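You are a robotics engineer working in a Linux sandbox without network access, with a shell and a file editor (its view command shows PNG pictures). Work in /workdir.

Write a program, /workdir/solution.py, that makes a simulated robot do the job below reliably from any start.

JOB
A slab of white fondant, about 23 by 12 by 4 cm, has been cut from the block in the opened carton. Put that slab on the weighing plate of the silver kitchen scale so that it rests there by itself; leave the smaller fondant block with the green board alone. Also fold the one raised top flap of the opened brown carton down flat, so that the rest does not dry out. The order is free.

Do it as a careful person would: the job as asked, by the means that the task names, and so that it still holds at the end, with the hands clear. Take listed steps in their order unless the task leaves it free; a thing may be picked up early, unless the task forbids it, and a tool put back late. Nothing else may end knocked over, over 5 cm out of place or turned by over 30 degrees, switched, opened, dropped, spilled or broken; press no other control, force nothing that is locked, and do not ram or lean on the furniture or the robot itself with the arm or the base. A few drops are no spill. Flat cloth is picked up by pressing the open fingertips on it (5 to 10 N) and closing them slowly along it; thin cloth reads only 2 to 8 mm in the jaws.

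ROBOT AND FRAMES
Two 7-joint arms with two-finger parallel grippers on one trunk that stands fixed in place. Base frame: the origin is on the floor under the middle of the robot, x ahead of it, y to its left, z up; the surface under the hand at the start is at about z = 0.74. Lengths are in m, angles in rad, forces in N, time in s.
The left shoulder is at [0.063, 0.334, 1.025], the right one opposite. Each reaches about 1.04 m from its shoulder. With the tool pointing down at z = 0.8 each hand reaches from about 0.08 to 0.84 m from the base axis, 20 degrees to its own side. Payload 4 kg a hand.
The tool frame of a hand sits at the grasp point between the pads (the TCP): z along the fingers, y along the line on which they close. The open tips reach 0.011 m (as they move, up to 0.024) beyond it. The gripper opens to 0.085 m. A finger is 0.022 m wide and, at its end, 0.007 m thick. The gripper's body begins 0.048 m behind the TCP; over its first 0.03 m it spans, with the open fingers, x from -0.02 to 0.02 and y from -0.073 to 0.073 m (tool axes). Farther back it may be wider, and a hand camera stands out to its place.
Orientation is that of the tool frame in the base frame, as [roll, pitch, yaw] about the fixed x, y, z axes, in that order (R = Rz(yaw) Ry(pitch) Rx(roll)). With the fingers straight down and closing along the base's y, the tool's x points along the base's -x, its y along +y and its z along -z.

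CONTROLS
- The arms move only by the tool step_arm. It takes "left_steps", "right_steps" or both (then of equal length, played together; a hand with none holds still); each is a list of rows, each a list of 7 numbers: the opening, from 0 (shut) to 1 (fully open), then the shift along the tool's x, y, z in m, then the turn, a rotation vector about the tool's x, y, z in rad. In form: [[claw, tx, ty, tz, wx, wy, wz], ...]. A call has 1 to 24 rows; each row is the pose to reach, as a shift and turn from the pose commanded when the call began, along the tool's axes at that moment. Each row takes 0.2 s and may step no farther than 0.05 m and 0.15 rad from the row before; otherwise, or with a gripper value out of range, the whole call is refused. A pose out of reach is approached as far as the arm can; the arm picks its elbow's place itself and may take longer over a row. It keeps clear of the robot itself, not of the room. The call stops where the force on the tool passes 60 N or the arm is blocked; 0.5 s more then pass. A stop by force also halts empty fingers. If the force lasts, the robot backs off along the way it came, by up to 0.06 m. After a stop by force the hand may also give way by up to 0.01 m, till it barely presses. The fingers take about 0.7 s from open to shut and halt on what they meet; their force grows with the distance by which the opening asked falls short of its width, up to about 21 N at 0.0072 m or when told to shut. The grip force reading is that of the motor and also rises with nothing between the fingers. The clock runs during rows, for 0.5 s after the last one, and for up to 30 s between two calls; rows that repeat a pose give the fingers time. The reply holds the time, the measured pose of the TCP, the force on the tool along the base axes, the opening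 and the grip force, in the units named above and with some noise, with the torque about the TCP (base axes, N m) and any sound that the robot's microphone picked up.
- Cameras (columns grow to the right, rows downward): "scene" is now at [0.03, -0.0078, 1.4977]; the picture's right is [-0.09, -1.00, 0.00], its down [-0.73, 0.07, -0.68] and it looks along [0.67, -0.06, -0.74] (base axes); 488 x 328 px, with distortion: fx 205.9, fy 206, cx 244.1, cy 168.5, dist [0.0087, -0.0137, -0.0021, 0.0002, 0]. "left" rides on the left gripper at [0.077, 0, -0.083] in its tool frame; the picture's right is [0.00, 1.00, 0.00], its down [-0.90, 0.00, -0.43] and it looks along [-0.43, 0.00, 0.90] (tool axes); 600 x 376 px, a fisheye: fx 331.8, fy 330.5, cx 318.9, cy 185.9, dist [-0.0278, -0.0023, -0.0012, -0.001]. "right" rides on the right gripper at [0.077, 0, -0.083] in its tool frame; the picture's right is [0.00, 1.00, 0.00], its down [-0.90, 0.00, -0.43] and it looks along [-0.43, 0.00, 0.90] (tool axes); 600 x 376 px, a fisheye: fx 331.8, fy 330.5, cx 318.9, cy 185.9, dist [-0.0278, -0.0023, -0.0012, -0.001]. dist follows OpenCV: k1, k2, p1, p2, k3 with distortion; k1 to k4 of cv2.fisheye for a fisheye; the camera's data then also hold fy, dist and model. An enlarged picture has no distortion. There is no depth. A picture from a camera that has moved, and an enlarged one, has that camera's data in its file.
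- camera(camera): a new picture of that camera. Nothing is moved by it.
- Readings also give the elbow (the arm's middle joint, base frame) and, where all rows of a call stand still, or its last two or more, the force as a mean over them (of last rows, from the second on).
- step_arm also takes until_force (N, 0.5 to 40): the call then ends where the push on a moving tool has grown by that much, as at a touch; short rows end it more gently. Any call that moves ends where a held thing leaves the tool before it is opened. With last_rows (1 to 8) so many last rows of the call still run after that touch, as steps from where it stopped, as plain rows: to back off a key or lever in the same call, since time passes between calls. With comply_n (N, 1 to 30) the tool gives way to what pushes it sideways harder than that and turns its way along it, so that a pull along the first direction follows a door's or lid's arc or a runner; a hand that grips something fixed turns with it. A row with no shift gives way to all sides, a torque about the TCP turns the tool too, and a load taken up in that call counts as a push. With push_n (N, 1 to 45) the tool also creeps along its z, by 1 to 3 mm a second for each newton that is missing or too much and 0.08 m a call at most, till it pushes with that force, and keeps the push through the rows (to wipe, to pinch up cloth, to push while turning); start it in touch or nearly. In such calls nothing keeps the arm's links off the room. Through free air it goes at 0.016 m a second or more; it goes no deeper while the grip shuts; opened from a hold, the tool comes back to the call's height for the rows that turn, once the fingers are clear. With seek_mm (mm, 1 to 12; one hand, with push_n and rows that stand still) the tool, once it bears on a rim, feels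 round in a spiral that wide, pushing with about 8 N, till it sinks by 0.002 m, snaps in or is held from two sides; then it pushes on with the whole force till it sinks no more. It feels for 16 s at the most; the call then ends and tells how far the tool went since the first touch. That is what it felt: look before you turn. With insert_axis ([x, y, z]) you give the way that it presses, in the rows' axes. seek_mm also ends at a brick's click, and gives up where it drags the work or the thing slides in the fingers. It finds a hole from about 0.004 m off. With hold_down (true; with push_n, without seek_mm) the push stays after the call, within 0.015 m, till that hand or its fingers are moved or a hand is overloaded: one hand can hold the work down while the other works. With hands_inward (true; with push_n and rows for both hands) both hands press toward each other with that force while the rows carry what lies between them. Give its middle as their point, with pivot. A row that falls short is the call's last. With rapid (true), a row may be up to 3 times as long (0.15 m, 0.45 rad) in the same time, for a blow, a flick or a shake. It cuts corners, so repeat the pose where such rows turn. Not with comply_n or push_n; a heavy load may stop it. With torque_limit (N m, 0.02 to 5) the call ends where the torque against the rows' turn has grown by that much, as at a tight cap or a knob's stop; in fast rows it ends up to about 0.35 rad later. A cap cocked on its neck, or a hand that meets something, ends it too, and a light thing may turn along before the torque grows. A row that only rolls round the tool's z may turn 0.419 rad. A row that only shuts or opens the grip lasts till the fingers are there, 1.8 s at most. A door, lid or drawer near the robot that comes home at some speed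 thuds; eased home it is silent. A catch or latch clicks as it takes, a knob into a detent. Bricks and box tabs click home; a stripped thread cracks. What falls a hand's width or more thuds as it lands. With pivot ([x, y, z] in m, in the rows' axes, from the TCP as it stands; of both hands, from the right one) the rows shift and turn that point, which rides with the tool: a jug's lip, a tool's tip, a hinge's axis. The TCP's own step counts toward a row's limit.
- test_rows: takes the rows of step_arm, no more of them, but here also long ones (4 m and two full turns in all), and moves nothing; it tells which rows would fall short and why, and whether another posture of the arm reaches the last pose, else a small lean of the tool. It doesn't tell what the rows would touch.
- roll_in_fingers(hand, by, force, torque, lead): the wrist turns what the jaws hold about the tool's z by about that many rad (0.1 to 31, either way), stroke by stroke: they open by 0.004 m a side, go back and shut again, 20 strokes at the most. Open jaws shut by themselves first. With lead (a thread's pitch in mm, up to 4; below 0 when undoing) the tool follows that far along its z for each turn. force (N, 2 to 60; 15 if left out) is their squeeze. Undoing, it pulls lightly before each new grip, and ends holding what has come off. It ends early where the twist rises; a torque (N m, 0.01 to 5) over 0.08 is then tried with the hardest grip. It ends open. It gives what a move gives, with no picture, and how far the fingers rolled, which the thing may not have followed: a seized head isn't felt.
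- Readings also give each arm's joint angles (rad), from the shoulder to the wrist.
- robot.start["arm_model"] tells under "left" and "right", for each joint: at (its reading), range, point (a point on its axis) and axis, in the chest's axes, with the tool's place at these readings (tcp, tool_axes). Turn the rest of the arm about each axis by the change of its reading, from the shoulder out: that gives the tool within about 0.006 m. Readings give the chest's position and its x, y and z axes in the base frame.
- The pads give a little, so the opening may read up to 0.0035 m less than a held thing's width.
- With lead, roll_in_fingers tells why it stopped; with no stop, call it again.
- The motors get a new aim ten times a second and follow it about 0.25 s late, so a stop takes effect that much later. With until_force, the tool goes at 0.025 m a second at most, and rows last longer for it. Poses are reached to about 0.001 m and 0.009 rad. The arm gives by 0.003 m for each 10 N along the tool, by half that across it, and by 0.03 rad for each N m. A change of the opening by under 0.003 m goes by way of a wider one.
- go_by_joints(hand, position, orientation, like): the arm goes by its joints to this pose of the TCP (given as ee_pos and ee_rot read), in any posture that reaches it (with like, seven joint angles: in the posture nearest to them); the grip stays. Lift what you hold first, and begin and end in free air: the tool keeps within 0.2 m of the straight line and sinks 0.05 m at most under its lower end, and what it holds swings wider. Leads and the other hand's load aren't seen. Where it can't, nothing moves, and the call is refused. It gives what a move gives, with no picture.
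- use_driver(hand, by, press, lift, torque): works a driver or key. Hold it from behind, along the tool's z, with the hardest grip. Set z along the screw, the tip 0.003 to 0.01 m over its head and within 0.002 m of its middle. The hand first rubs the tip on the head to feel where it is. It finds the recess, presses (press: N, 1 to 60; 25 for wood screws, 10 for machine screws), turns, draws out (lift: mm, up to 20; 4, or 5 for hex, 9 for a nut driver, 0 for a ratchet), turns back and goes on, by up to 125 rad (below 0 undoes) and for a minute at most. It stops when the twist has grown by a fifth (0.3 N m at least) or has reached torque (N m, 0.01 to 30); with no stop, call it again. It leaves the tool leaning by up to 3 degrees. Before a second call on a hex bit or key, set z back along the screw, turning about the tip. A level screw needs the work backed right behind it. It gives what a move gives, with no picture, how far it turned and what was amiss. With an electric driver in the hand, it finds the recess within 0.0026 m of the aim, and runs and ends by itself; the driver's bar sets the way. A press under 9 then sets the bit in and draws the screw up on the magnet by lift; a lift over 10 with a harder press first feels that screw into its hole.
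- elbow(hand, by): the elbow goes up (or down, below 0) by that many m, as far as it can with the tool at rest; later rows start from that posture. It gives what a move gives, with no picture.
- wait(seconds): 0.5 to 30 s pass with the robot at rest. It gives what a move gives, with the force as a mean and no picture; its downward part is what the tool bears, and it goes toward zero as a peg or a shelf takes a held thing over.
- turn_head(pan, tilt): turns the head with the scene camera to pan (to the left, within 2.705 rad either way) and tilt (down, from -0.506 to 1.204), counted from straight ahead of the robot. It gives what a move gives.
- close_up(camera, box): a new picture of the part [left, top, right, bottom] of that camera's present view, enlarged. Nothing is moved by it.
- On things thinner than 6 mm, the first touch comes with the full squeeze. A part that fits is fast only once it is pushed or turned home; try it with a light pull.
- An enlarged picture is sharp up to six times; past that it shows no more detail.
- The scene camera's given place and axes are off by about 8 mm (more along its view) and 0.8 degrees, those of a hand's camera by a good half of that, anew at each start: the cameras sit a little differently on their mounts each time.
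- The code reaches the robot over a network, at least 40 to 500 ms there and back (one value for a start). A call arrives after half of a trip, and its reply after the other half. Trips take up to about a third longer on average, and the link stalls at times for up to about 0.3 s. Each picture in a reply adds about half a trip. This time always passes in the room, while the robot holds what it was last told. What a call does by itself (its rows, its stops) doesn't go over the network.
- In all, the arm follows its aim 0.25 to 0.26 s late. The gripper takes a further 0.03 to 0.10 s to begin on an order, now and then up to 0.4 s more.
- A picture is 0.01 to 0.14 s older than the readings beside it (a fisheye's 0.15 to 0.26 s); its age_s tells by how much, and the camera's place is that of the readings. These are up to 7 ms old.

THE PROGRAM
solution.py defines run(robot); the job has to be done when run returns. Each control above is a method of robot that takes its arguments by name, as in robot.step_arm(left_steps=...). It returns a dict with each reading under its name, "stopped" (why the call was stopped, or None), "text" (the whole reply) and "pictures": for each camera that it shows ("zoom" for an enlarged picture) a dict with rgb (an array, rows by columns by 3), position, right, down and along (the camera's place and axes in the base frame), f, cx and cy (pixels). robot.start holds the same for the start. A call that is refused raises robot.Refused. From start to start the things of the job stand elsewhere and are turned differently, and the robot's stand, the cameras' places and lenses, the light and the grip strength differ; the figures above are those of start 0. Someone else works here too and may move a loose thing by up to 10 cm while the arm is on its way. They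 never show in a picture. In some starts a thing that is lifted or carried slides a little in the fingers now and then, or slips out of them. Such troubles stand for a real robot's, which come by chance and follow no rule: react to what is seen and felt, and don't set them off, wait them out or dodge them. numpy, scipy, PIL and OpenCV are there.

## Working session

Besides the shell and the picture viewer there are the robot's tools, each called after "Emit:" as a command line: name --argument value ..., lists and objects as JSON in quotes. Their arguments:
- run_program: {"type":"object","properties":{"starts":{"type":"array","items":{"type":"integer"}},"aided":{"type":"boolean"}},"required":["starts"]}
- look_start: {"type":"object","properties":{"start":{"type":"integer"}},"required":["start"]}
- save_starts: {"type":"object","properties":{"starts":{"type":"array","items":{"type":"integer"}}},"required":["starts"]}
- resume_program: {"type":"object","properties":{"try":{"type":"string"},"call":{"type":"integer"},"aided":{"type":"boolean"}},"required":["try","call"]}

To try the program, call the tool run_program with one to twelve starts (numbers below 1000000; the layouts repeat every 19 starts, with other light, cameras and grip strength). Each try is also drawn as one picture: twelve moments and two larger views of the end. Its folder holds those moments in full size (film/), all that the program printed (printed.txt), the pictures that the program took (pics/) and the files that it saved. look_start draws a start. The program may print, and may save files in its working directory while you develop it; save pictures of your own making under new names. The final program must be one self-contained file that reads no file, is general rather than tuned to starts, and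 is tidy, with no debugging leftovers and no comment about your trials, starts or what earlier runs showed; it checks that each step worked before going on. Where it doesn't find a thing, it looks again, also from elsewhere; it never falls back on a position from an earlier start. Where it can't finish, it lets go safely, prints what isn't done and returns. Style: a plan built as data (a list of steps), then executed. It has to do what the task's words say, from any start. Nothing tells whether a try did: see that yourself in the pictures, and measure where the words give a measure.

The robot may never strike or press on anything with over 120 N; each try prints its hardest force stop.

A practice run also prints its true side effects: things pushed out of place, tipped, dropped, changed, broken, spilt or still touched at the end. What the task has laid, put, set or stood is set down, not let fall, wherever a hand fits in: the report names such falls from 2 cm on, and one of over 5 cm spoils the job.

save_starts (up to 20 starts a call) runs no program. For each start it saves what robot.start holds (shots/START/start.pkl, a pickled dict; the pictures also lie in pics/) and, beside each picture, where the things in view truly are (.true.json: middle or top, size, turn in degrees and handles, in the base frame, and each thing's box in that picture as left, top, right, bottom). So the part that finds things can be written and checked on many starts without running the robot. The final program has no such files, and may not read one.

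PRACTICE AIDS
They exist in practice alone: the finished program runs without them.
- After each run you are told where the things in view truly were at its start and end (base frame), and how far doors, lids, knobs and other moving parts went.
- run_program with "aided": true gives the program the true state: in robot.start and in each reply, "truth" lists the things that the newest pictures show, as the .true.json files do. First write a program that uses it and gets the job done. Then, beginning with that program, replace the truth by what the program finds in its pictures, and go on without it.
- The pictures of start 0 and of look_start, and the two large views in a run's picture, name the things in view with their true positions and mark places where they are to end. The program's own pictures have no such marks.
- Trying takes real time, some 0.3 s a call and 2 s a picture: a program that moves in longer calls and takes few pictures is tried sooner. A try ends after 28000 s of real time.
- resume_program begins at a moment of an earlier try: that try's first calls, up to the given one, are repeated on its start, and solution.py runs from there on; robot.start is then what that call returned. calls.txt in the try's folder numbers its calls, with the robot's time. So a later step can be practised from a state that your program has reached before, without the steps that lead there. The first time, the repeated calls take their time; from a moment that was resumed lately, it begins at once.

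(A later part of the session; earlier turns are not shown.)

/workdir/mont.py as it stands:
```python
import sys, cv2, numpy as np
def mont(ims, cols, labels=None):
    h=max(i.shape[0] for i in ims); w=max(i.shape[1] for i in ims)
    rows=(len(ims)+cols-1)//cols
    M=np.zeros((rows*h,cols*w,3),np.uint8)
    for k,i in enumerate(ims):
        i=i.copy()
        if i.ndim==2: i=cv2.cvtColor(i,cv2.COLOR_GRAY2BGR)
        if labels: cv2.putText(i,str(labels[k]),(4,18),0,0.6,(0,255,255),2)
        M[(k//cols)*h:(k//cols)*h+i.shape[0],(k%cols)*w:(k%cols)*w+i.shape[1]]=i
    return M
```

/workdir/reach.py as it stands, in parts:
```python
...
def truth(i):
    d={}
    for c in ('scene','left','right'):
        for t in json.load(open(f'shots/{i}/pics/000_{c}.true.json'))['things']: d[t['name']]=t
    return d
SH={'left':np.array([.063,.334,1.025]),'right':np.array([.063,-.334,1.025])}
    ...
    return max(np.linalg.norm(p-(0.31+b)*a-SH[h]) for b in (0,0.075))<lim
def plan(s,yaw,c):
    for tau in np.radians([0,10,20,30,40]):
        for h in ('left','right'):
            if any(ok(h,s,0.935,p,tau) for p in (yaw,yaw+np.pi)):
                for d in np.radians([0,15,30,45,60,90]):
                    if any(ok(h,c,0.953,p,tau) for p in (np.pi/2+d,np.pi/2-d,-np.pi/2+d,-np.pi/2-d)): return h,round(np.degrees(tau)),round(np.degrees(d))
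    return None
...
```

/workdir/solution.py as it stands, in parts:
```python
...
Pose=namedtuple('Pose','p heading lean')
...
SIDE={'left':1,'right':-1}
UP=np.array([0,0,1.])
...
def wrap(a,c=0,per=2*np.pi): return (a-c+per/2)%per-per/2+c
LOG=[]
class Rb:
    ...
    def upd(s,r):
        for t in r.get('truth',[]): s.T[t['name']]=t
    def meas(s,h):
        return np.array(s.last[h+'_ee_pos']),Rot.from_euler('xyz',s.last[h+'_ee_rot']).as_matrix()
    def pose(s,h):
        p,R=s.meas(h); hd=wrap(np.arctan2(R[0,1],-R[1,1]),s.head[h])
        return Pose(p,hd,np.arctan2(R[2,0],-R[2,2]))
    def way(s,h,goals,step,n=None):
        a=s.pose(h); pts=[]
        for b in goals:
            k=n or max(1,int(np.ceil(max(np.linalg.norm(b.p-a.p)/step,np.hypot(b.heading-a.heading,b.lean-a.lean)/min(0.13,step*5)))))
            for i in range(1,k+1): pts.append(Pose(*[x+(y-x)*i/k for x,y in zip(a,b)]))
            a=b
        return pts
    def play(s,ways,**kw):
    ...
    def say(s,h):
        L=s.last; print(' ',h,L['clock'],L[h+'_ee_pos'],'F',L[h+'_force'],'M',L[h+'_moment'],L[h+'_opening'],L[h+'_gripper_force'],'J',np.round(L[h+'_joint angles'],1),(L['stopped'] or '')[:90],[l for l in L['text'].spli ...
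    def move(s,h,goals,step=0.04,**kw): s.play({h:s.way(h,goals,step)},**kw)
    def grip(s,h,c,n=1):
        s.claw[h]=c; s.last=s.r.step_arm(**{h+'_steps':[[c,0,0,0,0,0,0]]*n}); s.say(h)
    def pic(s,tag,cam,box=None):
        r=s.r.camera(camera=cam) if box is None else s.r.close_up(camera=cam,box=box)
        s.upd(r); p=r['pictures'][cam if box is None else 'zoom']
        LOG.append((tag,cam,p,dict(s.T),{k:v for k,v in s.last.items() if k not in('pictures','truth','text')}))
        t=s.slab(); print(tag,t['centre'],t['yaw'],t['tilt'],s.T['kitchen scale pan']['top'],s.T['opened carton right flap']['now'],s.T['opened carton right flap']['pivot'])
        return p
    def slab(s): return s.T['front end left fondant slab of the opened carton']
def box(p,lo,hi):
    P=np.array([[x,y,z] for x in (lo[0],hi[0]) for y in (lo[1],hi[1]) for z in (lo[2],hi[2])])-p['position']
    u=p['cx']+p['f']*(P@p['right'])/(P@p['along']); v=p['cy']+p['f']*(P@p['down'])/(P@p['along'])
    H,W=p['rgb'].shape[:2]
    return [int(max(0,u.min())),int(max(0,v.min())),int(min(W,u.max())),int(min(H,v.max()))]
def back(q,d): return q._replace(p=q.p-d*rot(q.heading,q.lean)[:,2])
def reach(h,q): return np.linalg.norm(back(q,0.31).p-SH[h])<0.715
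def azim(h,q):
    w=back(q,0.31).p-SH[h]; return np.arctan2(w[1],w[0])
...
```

```bash
cd /workdir/runs; grep -v "^[abc]_" 003_start4/printed.txt | head -32 | cut -c1-230 | sed 's/ 120.0 .*//'; echo; grep -v "^[abc]_" 003_start0/printed.txt | sed -n 8,26p | cut -c1-200| sed 's/ 120.0 .*//'
```

```text
  left 3.6 [0.3596, 0.4808, 1.2001] F [-0.2, 0.9, 0.1] M [0.01, -0.02, -0.02] 0.0852 0.0 J [-0.5  0.1 -0.   1.3 -0.   1.8  1.7]  []
  right 3.6 [0.3604, -0.4807, 1.1989] F [-0.4, -0.3, 0.1] M [0.08, 0.02, 0.0] 0.0852 0.0 J [-1.4  0.2 -1.2  1.3  0.2  1.8  1.5]  []
left Pose(p=array([ 0.593     , -0.114     ,  0.93901147]), heading=np.float64(-1.7802358370342162), lean=np.float64(0.3490658503988659)) Pose(p=array([0.677     , 0.2       , 0.95701147]), heading=np.float64(-1.5707963267948966),
  left 8.8 [0.5618, -0.0143, 1.1374] F [-0.4, -0.7, 0.4] M [0.07, -0.02, 0.02] 0.0852 0.0 J [ 0.3  0.7 -0.4  0.6 -0.   1.7  1.2]  []
high [0.593, -0.114, 0.853] 78.0 0 [0.677, 0.2, 0.758]
  left 10.3 [0.5995, -0.0904, 1.0097] F [-0.2, 0.2, 1.9] M [0.05, -0.03, 0.0] 0.0852 0.0 J [ 0.4  0.9 -0.4  0.6 -0.   1.5  1.2]  []
hover [0.593, -0.114, 0.853] 78.0 0 [0.677, 0.2, 0.758]
  left 12.0 [0.5919, -0.1141, 0.9392] F [-0.2, -0.8, 0.1] M [0.0, 0.02, -0.02] 0.0852 0.1 J [ 0.4  1.  -0.4  0.8 -0.   1.3  1.2]  []
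at [0.593, -0.114, 0.853] 78.0 0 [0.677, 0.2, 0.758]
  left 13.8 [0.5922, -0.114, 0.9395] F [1.7, -1.0, 0.6] M [0.03, -0.04, -0.05] 0.0472 34.8 J [ 0.4  1.  -0.4  0.8 -0.   1.3  1.2]  []
held [0.593, -0.114, 0.853] 78.0 0 [0.677, 0.2, 0.758]
  left 16.0 [0.5914, -0.1141, 0.94] F [0.1, 1.2, -5.6] M [-0.18, -0.13, 0.02] 0.0472 34.2 J [ 0.4  1.  -0.4  0.7 -0.   1.4  1.1] stopped in row 5 (left hand): the arm was blocked; the commanded pose is now the measured  []
lifted [0.589, -0.113, 0.853] 78.0 2 [0.677, 0.2, 0.758]
lifted_scene [0.589, -0.113, 0.853] 78.0 2 [0.677, 0.2, 0.758]
  left 18.6 [0.6335, 0.0445, 0.9395] F [-0.5, 0.3, -8.0] M [-0.45, 0.15, -0.05] 0.0472 33.7 J [ 0.1  0.9 -0.4  1.  -0.   1.2  1.3]  []
mid [0.633, 0.045, 0.853] 84.0 0 [0.677, 0.2, 0.758]
  left 21.1 [0.6769, 0.1953, 0.9496] F [-1.3, -3.0, -2.2] M [-0.33, 0.15, -0.02] 0.0433 30.9 J [-0.1  0.9 -0.4  1.  -0.1  1.3  1.5]  []
over [0.676, 0.167, 0.865] 89.0 19 [0.69, 0.277, 0.758]
over_scene [0.677, 0.167, 0.865] 89.0 19 [0.69, 0.277, 0.758]
  left 22.9 [0.6771, 0.1974, 0.9496] F [-1.3, -0.7, -4.4] M [-0.22, 0.07, 0.04] 0.0433 31.4 J [-0.1  0.9 -0.4  1.  -0.1  1.3  1.4] stopped in row 3 (left hand): the force on the tool changed by as much as was asked; the c []
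down [0.677, 0.168, 0.866] 90.0 19 [0.69, 0.277, 0.758]
  left 24.1 [0.677, 0.1964, 0.9495] F [-1.0, -3.0, -4.4] M [-0.17, -0.01, -0.04] 0.0433 31.7 J [-0.1  0.9 -0.4  1.  -0.1  1.3  1.4]  []
  left 25.6 [0.677, 0.1974, 0.9483] F [-0.2, 0.3, 0.0] M [-0.01, -0.02, -0.04] 0.0851 0.1 J [-0.1  0.9 -0.4  0.9 -0.   1.3  1.4]  []
  left 27.4 [0.6769, 0.2226, 1.0183] F [0.5, 0.0, -0.3] M [0.01, -0.01, 0.02] 0.0851 0.0 J [-0.1  0.8 -0.4  0.8 -0.1  1.5  1.4]  []
released [0.676, 0.115, 0.853] 90.0 0 [0.69, 0.277, 0.758]
  left 30.9 [0.3608, 0.4795, 1.2017] F [0.3, -0.4, -0.4] M [0.03, 0.05, 0.02] 0.0851 0.1 J [-0.6  0.1 -0.2  1.3  0.   1.8  1.6]  []
  right 34.3 [0.5931, -0.2191, 1.1598] F [0.0, -0.5, -0.7] M [0.04, -0.04, 0.04] 0.0852 0.0 J [-1.5 -0.2 -1.4  1.9 -1.1  0.4  1. ]  []
carton_hand [0.676, 0.115, 0.853] 90.0 0 [0.69, 0.277, 0.758]
  right 36.3 [0.6623, -0.3225, 1.0163] F [-0.1, 0.8, 0.8] M [-0.03, 0.03, -0.01] 0.0 29.0 J [-2.7 -0.6 -2.   1.8 -1.6  1.2  1.9]  []
  right 37.9 [0.8276, -0.3121, 1.0166] F [0.2, -0.4, 0.9] M [0.02, 0.06, 0.0] 0.0 28.7 J [-2.9 -0.9 -2.1  1.2 -1.6  1.2  1.5]  []
carton_side [0.676, 0.115, 0.853] 90.0 0 [0.69, 0.277, 0.758]
side_scene [0.676, 0.115, 0.853] 90.0 0 [0.69, 0.277, 0.758]

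  left 16.8 [0.5875, -0.0619, 0.9334] F [-0.1, -0.3, -1.0] M [0.01, -0.01, -0.02] 0.0852 0.0 J [ 0.8  0.8  0.3  1.  -0.2  1.2 -0.5]  []
at [0.587, -0.06, 0.853] -7.0 0 [0.492, 0.2, 0.758]
  left 19.1 [0.5881, -0.0611, 0.9337] F [-2.2, 1.8, 0.6] M [0.06, 0.06, -0.02] 0.0486 18.9 J [ 0.8  0.8  0.3  1.  -0.2  1.2 -0.5]  []
held [0.587, -0.061, 0.853] -7.0 0 [0.492, 0.2, 0.758]
  left 22.6 [0.5867, -0.0593, 0.9694] F [0.1, -0.1, -15.5] M [0.03, 0.0, 0.0] 0.0436 21.2 J [ 0.8  0.8  0.3  0.9 -0.2  1.3 -0.4]  []
lifted [0.586, -0.059, 0.881] -7.0 0 [0.492, 0.2, 0.758]
lifted_scene [0.586, -0.059, 0.881] -7.0 0 [0.492, 0.2, 0.758]
  left 26.6 [0.5401, 0.0697, 0.97] F [0.3, 1.0, -16.0] M [0.01, 0.0, -0.03] 0.0436 20.9 J [ 0.5  0.5  0.1  1.4 -0.1  1.   0.5]  []
mid [0.539, 0.07, 0.881] -48.0 1 [0.492, 0.2, 0.758]
  left 30.2 [0.4924, 0.201, 0.968] F [0.5, 0.1, -15.6] M [0.03, 0.0, 0.02] 0.0436 20.2 J [ 0.1  0.4 -0.1  1.7 -0.2  1.1  1.5]  []
over [0.492, 0.201, 0.879] -90.0 1 [0.492, 0.2, 0.758]
over_scene [0.492, 0.201, 0.879] -90.0 1 [0.492, 0.2, 0.758]
  left 33.0 [0.493, 0.2004, 0.9598] F [-0.4, 0.2, -15.7] M [0.0, -0.04, 0.0] 0.0436 20.4 J [ 0.1  0.4 -0.1  1.7 -0.2  1.   1.5] stopped in row 6 (left hand): the force on the tool changed by as much a
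down [0.493, 0.201, 0.871] -90.0 0 [0.492, 0.2, 0.758]
  left 34.8 [0.4931, 0.2001, 0.9598] F [0.2, 0.8, -15.6] M [0.02, 0.01, 0.0] 0.0436 20.2 J [ 0.1  0.4 -0.1  1.7 -0.2  1.   1.5]  []
  left 37.1 [0.4923, 0.1999, 0.9588] F [-0.3, 0.1, 0.0] M [0.02, -0.02, 0.02] 0.0847 0.1 J [ 0.1  0.4 -0.1  1.7 -0.2  1.   1.5]  []
  left 38.9 [0.4932, 0.2138, 1.0328] F [-0.1, 0.3, 0.1] M [0.0, -0.02, -0.01] 0.0847 0.1 J [ 0.1  0.3 -0.1  1.5 -0.2  1.3  1.5]  []
released [0.493, 0.201, 0.871] -90.0 0 [0.492, 0.2, 0.758]
  left 42.3 [0.3614, 0.48, 1.2] F [0.5, -0.4, -0.3] M [0.0, 0.06, 0.0] 0.0847 0.0 J [-0.3  0.1  0.2  1.3 -0.   1.8  1.7]  []
```

```bash
cd /workdir; cat > show.py <<'E'
import sys,pickle,cv2
from mont import mont
runs=sys.argv[1].split(','); tags=sys.argv[2].split(','); cols=int(sys.argv[3]) if len(sys.argv)>3 else 3; sc=float(sys.argv[4]) if len(sys.argv)>4 else 0.8
ims=[];lab=[]
for r in runs:
    for tag,cam,p,T,rd in pickle.load(open(f'runs/{r}/log.pkl','rb')):
        if tag in tags: ims.append(p['rgb'][...,::-1].copy()); lab.append(r[4:]+' '+tag)
cv2.imwrite('view/a.png',cv2.resize(mont(ims,cols,lab),None,fx=sc,fy=sc,interpolation=cv2.INTER_AREA))
E
python3 show.py 003_start0,003_start4 high,hover,held,over,released,carton_hand 3
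```

```text
(no output)
```

View /workdir/view/a.png

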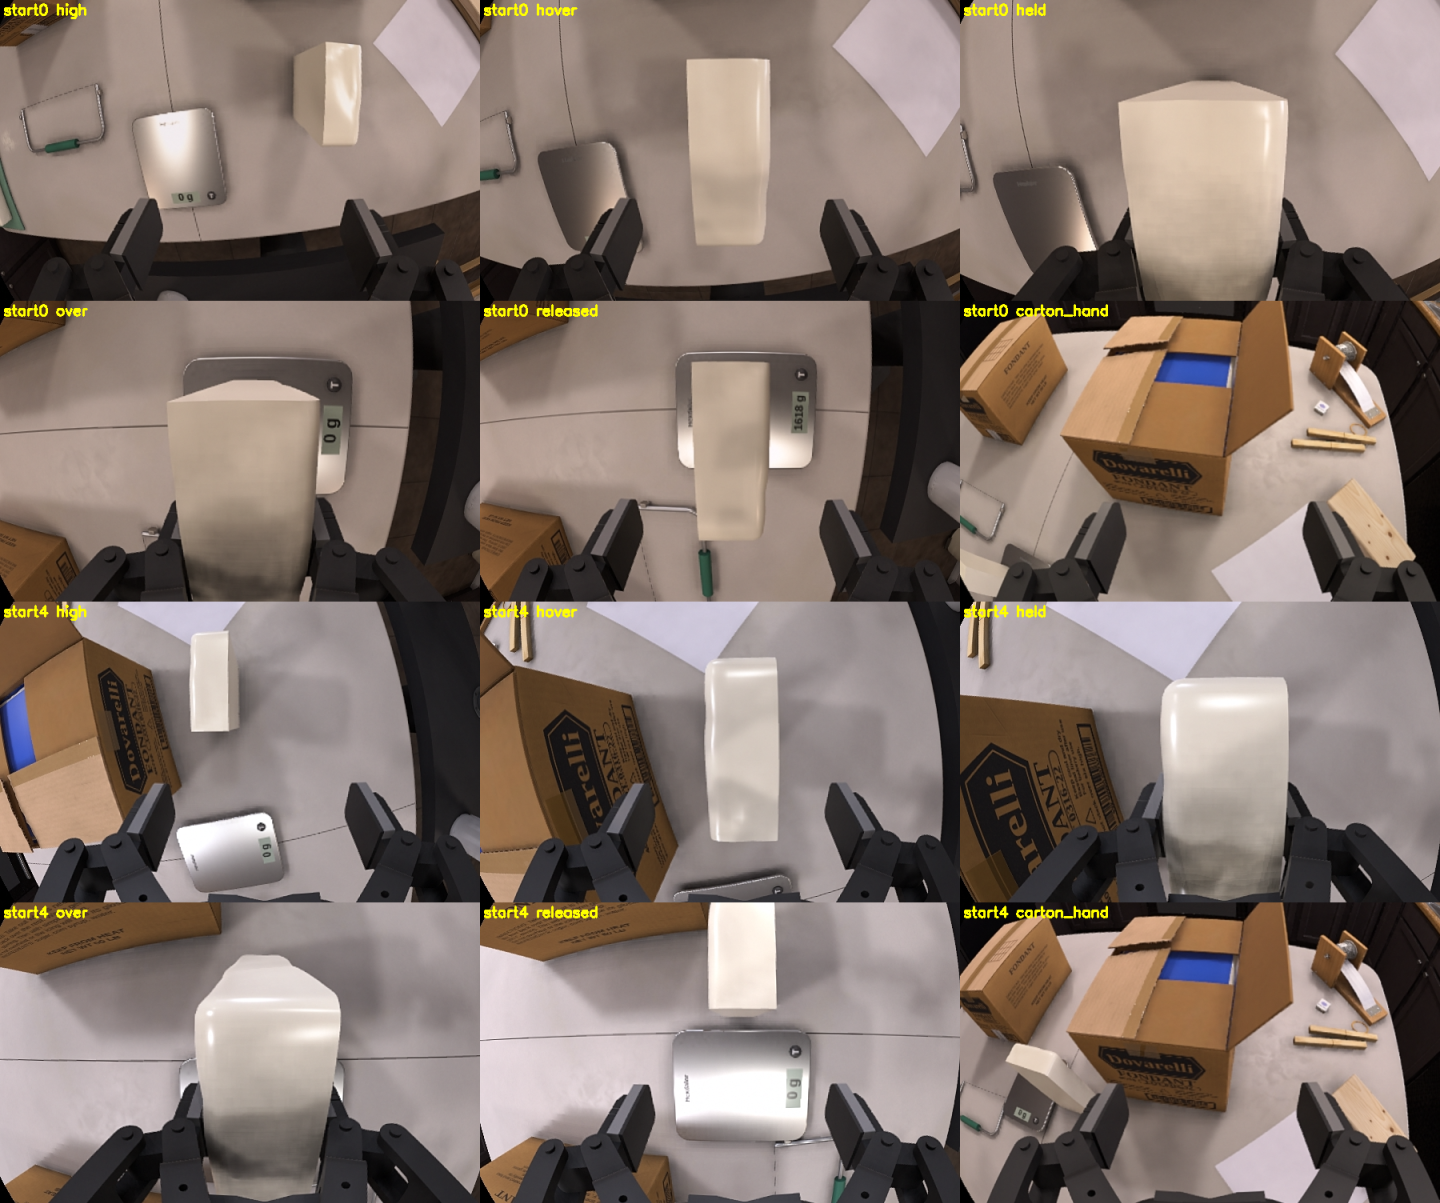

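```bash
cd /workdir; sed -n 1,18p runs/003_start4/calls.txt; cp solution.py aided1.py; cat >> solution.py <<'E'
def job(robot):
    b=Rb(robot); h='left'; b.head[h]=-1.78; b.claw[h]=0
    b.say(h)
    for i in range(8):
        b.last=robot.step_arm(left_steps=[[0,*map(float,b.meas(h)[1].T@[0,0,0.005]),0,0,0]]); b.upd(b.last); b.say(h)
        print(b.last['left_joint angles'],b.last['stopped'])
    b.pic('x',h)
E
```

```text
1 3.6 s step_arm
2 4.8 s turn_head
3 4.9 s camera
4 5.0 s close_up
5 5.1 s close_up
6 5.2 s close_up
7 5.3 s close_up
8 8.8 s step_arm
9 8.8 s camera
10 10.3 s step_arm
11 10.3 s camera
12 12.0 s step_arm
13 12.1 s camera
14 13.8 s step_arm
15 13.9 s camera
16 16.0 s step_arm
17 16.1 s camera
18 16.2 s camera
```

Emit:
resume_program --try "runs/003_start4" --call 15 --aided true

```text
start 4: the program ran to its end; ended at 21 s after 9 calls; force stops 0; side effects: carton slab is still touched; picture: runs/004_start4/film.png
truly, at the start (base frame, m): front end left fondant slab of the opened carton middle [0.593, -0.114, 0.853], turned 78.0 degrees; kitchen scale pan top [0.677, 0.2, 0.758], turned -90.0 degrees; opened carton right flap middle [0.896, -0.229, 1.037], turned to 120.0 degrees (shut 0.0, open 150.0); kitchen scale tare button middle [0.583, 0.145, 0.759], slid to -0.0 (shut 0.0, open 0.002)
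truly, at the end (base frame, m): front end left fondant slab of the opened carton middle [0.585, -0.112, 0.854], turned 78.0 degrees; kitchen scale pan top [0.677, 0.2, 0.758], turned -90.0 degrees; opened carton right flap middle [0.896, -0.229, 1.037], turned to 120.0 degrees (shut 0.0, open 150.0); opened carton front flap middle [0.788, -0.083, 0.985], turned to -0.0 degrees (shut 0.0, open 150.0); opened carton left flap middle [0.818, -0.019, 0.989], turned to -0.0 degrees (shut 0.0, open 150.0); blue liner sheet middle [0.888, -0.078, 0.972]; opened fondant carton middle [0.888, -0.078, 0.863], turned -87.0 degrees; top wax paper sheet middle [0.614, -0.393, 0.741]; middle wax paper sheet middle [0.613, -0.395, 0.741]; bottom wax paper sheet middle [0.612, -0.397, 0.74]; kitchen scale middle [0.659, 0.2, 0.749], turned -90.0 degrees; opened carton back flap middle [0.988, -0.073, 0.985], turned to -0.0 degrees (shut 0.0, open 150.0); opened carton torn flap middle [0.982, -0.007, 0.996], turned to -0.0 degrees (shut 0.0, open 150.0)
truly, parts that move: opened carton right flap turns from 0 (shut) to 150 (open) degrees: 120 at the start, 120 to 120 on the way, 120 at the end; kitchen scale tare button slides from 0 (shut) to 2 (open) mm: -0 at the start, -0 to -0 on the way, -0 at the end; opened carton front flap turns from 0 (shut) to 150 (open) degrees: -0 at the start, -0 to -0 on the way, -0 at the end; opened carton left flap turns from 0 (shut) to 150 (open) degrees: -0 at the start, -0 to -0 on the way, -0 at the end; opened carton torn flap turns from 0 (shut) to 150 (open) degrees: -0 at the start, -0 to -0 on the way, -0 at the end; opened carton back flap turns from 0 (shut) to 150 (open) degrees: -0 at the start, -0 to -0 on the way, -0 at the end
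  left 14.0 [0.5922, -0.1136, 0.9392] F [2.1, -0.4, 0.2] M [-0.01, -0.07, -0.05] 0.0475 34.8 J [ 0.4  1.  -0.4  0.8 -0.   1.3  1.2]  []
  left 14.9 [0.5921, -0.1135, 0.9392] F [1.8, -1.0, -11.0] M [-0.03, -0.03, -0.01] 0.0475 34.8 J [ 0.4  1.  -0.4  0.8 -0.   1.3  1.2]  []
[0.421, 0.965, -0.382, 0.773, -0.01, 1.292, 1.157] None
  left 15.7 [0.5913, -0.1139, 0.9394] F [-0.3, 0.3, -14.6] M [-0.09, -0.03, 0.06] 0.0475 34.0 J [ 0.4  1.  -0.4  0.8 -0.   1.3  1.2]  []
[0.424, 0.97, -0.382, 0.757, -0.012, 1.307, 1.154] None
  left 16.4 [0.5917, -0.1142, 0.9395] F [1.3, 0.0, -14.9] M [-0.1, -0.1, 0.02] 0.0475 34.5 J [ 0.4  1.  -0.4  0.7 -0.   1.3  1.2]  []
[0.426, 0.976, -0.382, 0.749, -0.012, 1.316, 1.152] None
  left 17.2 [0.5909, -0.1137, 0.9399] F [0.4, -0.9, -14.5] M [-0.06, -0.02, 0.01] 0.0475 33.7 J [ 0.4  1.  -0.4  0.7 -0.   1.3  1.2]  []
[0.428, 0.983, -0.382, 0.731, -0.012, 1.337, 1.15] None
  left 18.0 [0.5899, -0.1129, 0.9399] F [-0.1, 0.6, -15.0] M [-0.11, 0.01, -0.01] 0.0475 34.3 J [ 0.4  1.  -0.4  0.7 -0.   1.3  1.1]  []
[0.426, 0.983, -0.384, 0.73, -0.014, 1.342, 1.148] None
  left 18.8 [0.5894, -0.1134, 0.9402] F [-0.8, 0.4, -14.8] M [-0.06, -0.06, 0.02] 0.0475 33.9 J [ 0.4  1.  -0.4  0.7 -0.   1.4  1.1]  []
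[0.431, 0.99, -0.382, 0.712, -0.012, 1.36, 1.145] None
  left 20.1 [0.5893, -0.1136, 0.9399] F [0.1, -2.3, -8.6] M [-0.05, -0.1, 0.01] 0.0475 33.4 J [ 0.4  1.  -0.4  0.7 -0.   1.4  1.1] stopped in row 1 (left hand): the arm was blocked; the commanded pose is now the measured  []
[0.426, 0.99, -0.386, 0.717, -0.019, 1.353, 1.148] stopped in row 1 (left hand): the arm was blocked; the commanded pose is now the measured one
  left 20.8 [0.588, -0.1126, 0.9405] F [0.2, -0.3, -12.7] M [-0.04, -0.02, 0.0] 0.0472 34.1 J [ 0.4  1.  -0.4  0.7 -0.   1.4  1.1]  []
[0.429, 0.99, -0.382, 0.714, -0.016, 1.363, 1.145] None
x [0.585, -0.112, 0.854] 78.0 2 [0.677, 0.2, 0.758] 120.0 [0.894, -0.2, 0.988]
```

```bash
cd /workdir; python3 show.py 003_start0,003_start4 a_scene,lifted_scene,over_scene,a_work,b_zslab,c_zcarton 3 0.9
```

```text
(no output)
```

View /workdir/view/a.png

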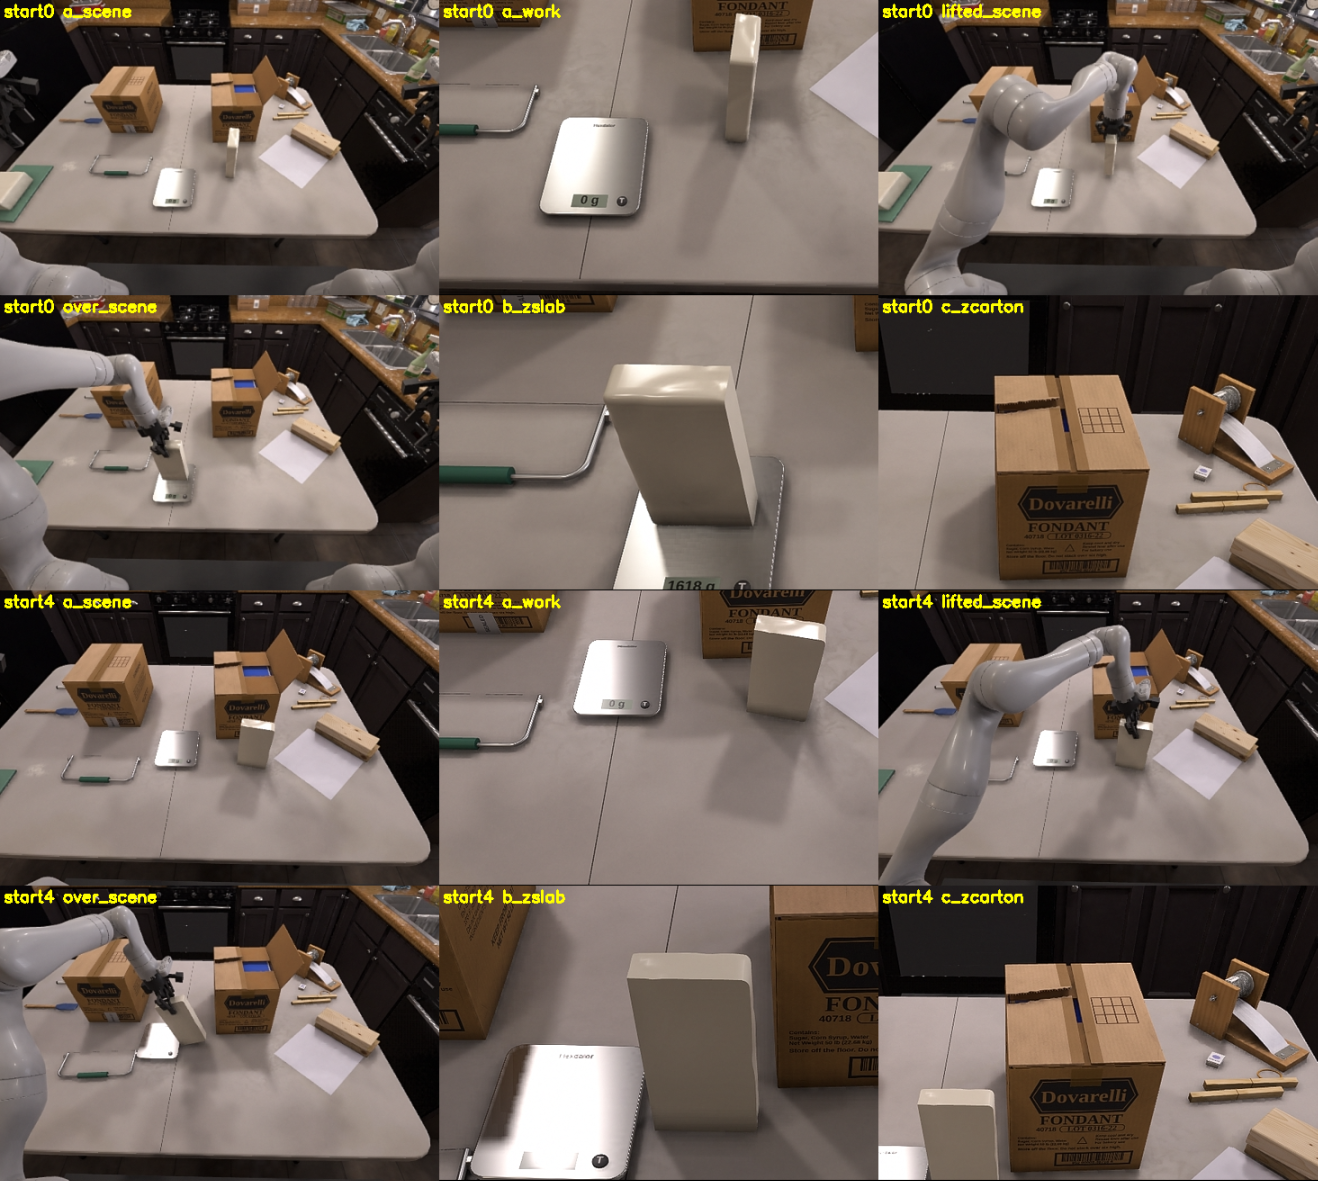

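```bash
cd /workdir; python3 - <<'E'
s=open('aided1.py').read()
s=s[:s.index('def plan(')]
s=s.replace("LOG=[]","LOG=[]\nOUT=[]\ndef print(*a): OUT.append(' '.join(map(str,a)))")
s=s.replace("[l for l in L['text'].split('\\n') if 'heard' in l or 'short' in l])","[l for l in L['text'].split('\\n') if 'heard' in l or 'short' in l],s.slab()['centre'],s.slab()['tilt'],s.T['kitchen scale pan']['top'])")
s+='''
def moment(h,q):
    w=back(q,0.31).p-SH[h]; d=np.linalg.norm(w); r=np.hypot(*w[:2])
    el=0.421*np.cos(np.arctan2(w[2],r)+np.arccos(np.clip((0.421**2+d*d-0.314**2)/(2*0.421*d),-1,1)))
    return 9.81*(1.83*el+2.03*r+2.68*((q.p-SH[h])[:2]@w[:2])/r)
def plan(sl,yaw,c):
    best=None
    for h in SH:
        for tau in np.radians([0,10,20,30,40]):
            z=0.966-(0.026*np.cos(tau)-0.02*np.sin(tau))
            for hd in yaw+np.pi*np.arange(-3,4):
                g=Pose(np.array([*sl,z]),hd,tau)
                if not(reach(h,g) and reach(h,back(g,0.07)) and moment(h,g)<35) or abs(hd-azim(h,g))>2.4: continue
                for pd in np.radians(np.arange(-180,181,15)):
                    q=Pose(np.array([*c,z+0.018]),pd,tau)
                    if not(reach(h,q) and reach(h,back(q,0.07)) and moment(h,q)<35) or abs(pd-azim(h,q))>2.4: continue
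                    cost=3*tau+1.5*abs(wrap(pd,np.pi/2,np.pi)-np.pi/2)+0.2*abs(pd-hd)+0.1*abs(hd-azim(h,g))
                    if best is None or cost<best[0]: best=(cost,h,g,q)
    return best[1:]
PARK={h:Pose(np.array([0.36,0.48*SIDE[h],1.2]),-SIDE[h]*1.2,0.) for h in SH}
def run(robot):
    try: job(robot)
    finally:
        pickle.dump(LOG,open('log.pkl','wb')); open('log.txt','w').write('\\n'.join(OUT))
def zslab(b,p,tag):
    s=np.array(b.slab()['centre']); b.pic(tag+'_zslab','scene',box(p,s-[.1,.1,.12],s+[.1,.1,.12]))
def zscale(b,p,tag):
    s=np.array(b.T['kitchen scale pan']['top']); b.pic(tag+'_zscale','scene',box(p,s-[.2,.17,0],s+[.16,.17,0]))
def zcarton(b,p,tag):
    s=np.array(b.T['opened carton right flap']['pivot']); b.pic(tag+'_zcarton','scene',box(p,s-[.2,.12,.26],s+[.2,.3,.12]))
def job(robot):
    b=Rb(robot)
    b.play({h:b.way(h,[PARK[h]],0.04) for h in SH})
    robot.turn_head(pan=0,tilt=0.85)
    p=b.pic('a_scene','scene'); b.pic('a_work','scene',box(p,[0.3,-0.25,0.74],[0.75,0.4,0.8])); zslab(b,p,'a'); zscale(b,p,'a'); zcarton(b,p,'a')
    def at(th,r=0.08,off=0.015,a=-0.07):
        th=np.radians(th); d=np.cos(th)*ey+np.sin(th)*UP; n=-np.sin(th)*ey+np.cos(th)*UP
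        return Pose(piv+a*ax+r*d+off*n,0.5,0.87)
    piv=np.array(b.T['opened carton right flap']['pivot'])
    b.move('right',[Pose(piv+[-0.3,-0.02,0.17],0.2,1.0)]); b.pic('carton_hand','right')
    fl=b.T['opened carton right flap']
    piv=np.array(fl['pivot']); ax=np.array(fl['axis']); ax/=np.linalg.norm(ax); ey=np.cross(UP,ax)
    b.claw['right']=0
    b.move('right',[at(110,r=0.1,off=0.11,a=-0.24),at(120,off=0.08)])
    b.move('right',[at(th,off=0.035) for th in range(120,-1,-10)],0.02)
    b.move('right',[at(0,off=0.0)],0.0015,until_force=4)
    b.claw['right']=0
    b.move('right',[at(0,off=0.08),Pose(piv+[-0.3,-0.02,0.17],0.2,1.0)]); b.pic('carton_hand2','right')
    b.claw['right']=1
    b.move('right',[PARK['right']])
    p=b.pic('b_scene','scene'); zcarton(b,p,'b')
    for it in range(4):
        t=b.slab(); c=b.T['kitchen scale pan']['top'][:2]
        h,g,q=plan(t['centre'][:2],np.radians(t['yaw']),c); print(h,np.round(g.p,3),g.heading,g.lean,q.heading,'moments',moment(h,g),moment(h,q))
        o='left' if h=='right' else 'right'
        if it: b.move(o,[b.pose(o)._replace(p=np.array([*b.pose(o).p[:2],1.12])),PARK[o]])
        b.move(h,[Pose(np.array([*(0.6*np.array(c)+0.4*g.p[:2]-[0.06,0]),1.12]),0.0,0.5)]); b.pic('high',h)
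        u=back(g,0.07); b.move(h,[u._replace(p=u.p+UP*0.03),u]); b.pic('hover',h)
        if np.linalg.norm(np.array(b.slab()['centre'])-t['centre'])<0.003: break
        print('MOVED')
    b.move(h,[g],0.015); b.pic('at',h)
    b.grip(h,0)
    b.move(h,[g._replace(p=g.p+UP*0.032)],0.008); b.pic('lifted',h); zscale(b,p,'lifted')
    q=q._replace(p=np.array([*b.T['kitchen scale pan']['top'][:2],q.p[2]]))
    a=b.pose(h); e=q._replace(p=np.array([*q.p[:2],a.p[2]]))
    for f in (0.25,0.5,0.75,1): b.move(h,[Pose(*[x+(y-x)*f for x,y in zip(a,e)])],0.02)
    b.pic('over',h); zscale(b,p,'over')
    b.move(h,[q._replace(p=q.p-UP*0.015)],0.003,until_force=8)
    a=b.pose(h); b.move(h,[a._replace(p=a.p-UP*0.004)],0.002)
    b.grip(h,1)
    b.move(h,[back(b.pose(h),0.07)],0.015); b.pic('released',h)
    a=b.pose(h)
    b.move(h,[a._replace(p=a.p+[-0.05,0,0.1]),PARK[h]])
    p=b.pic('c_scene','scene'); b.pic('c_work','scene',box(p,[0.3,-0.25,0.74],[0.75,0.4,0.8]))
'''
open('solution.py','w').write(s); open('aided2.py','w').write(s)
E
python3 - <<'E'
import sys; sys.path.insert(0,'/workdir')
import os; os.chdir('/workdir')
import aided2 as A, numpy as np
from reach import truth
from collections import Counter
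rng=np.random.default_rng(0); C=Counter()
for i in range(19):
    d=truth(i); s=d['front end left fondant slab of the opened carton']; c=np.array(d['kitchen scale pan']['top'][:2])
    try:
        h,g,q=A.plan(s['centre'][:2],np.radians(s['yaw']),c); print(i,h,np.degrees([g.heading,g.lean,q.heading]).round(),round(A.moment(h,g),1),round(A.moment(h,q),1))
    except TypeError: print(i,None)
    for k in range(6):
        a=rng.uniform(0,7); m=rng.uniform(.04,.1)*np.array([np.cos(a),np.sin(a)])
        try: h,g,q=A.plan(np.array(s['centre'][:2])+m*(k%2),np.radians(s['yaw']),c+m*(1-k%2)); C[h,round(np.degrees(g.lean))]+=1
        except TypeError: C[None]+=1
print(C)
E
```

```text
0 left [ -7.  10. -90.] 34.8 23.3
1 right [ 2.  0. 90.] 20.1 31.5
2 left [37.  0. 90.] 31.6 24.4
3 right [35.  0. 90.] 25.0 34.7
4 None
5 right [13.  0. 90.] 28.1 34.7
6 left [-59.   0. -90.] 27.8 15.2
7 left [-28.   0. -90.] 28.6 30.7
8 left [28.  0. 90.] 26.5 26.2
9 right [-1. 10. 90.] 28.5 34.8
10 left [ -5.   0. -90.] 27.2 16.2
11 None
12 left [-90.  10. -90.] 34.8 30.3
13 left [26. 20. 90.] 34.4 31.7
14 right [111.   0.  90.] 30.3 34.0
15 right [56. 10. 90.] 27.9 34.1
16 left [ 3.  0. 90.] 29.4 32.5
17 left [39.  0. 90.] 27.4 22.2
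18 left [-129.    0.  -90.] 29.1 27.0
Counter({('left', 0): 52, ('right', 0): 24, None: 12, ('left', 20): 7, ('right', 10): 7, ('left', 10): 6, ('right', 20): 3, ('left', 30): 1, ('right', 40): 1, ('right', 30): 1})
```

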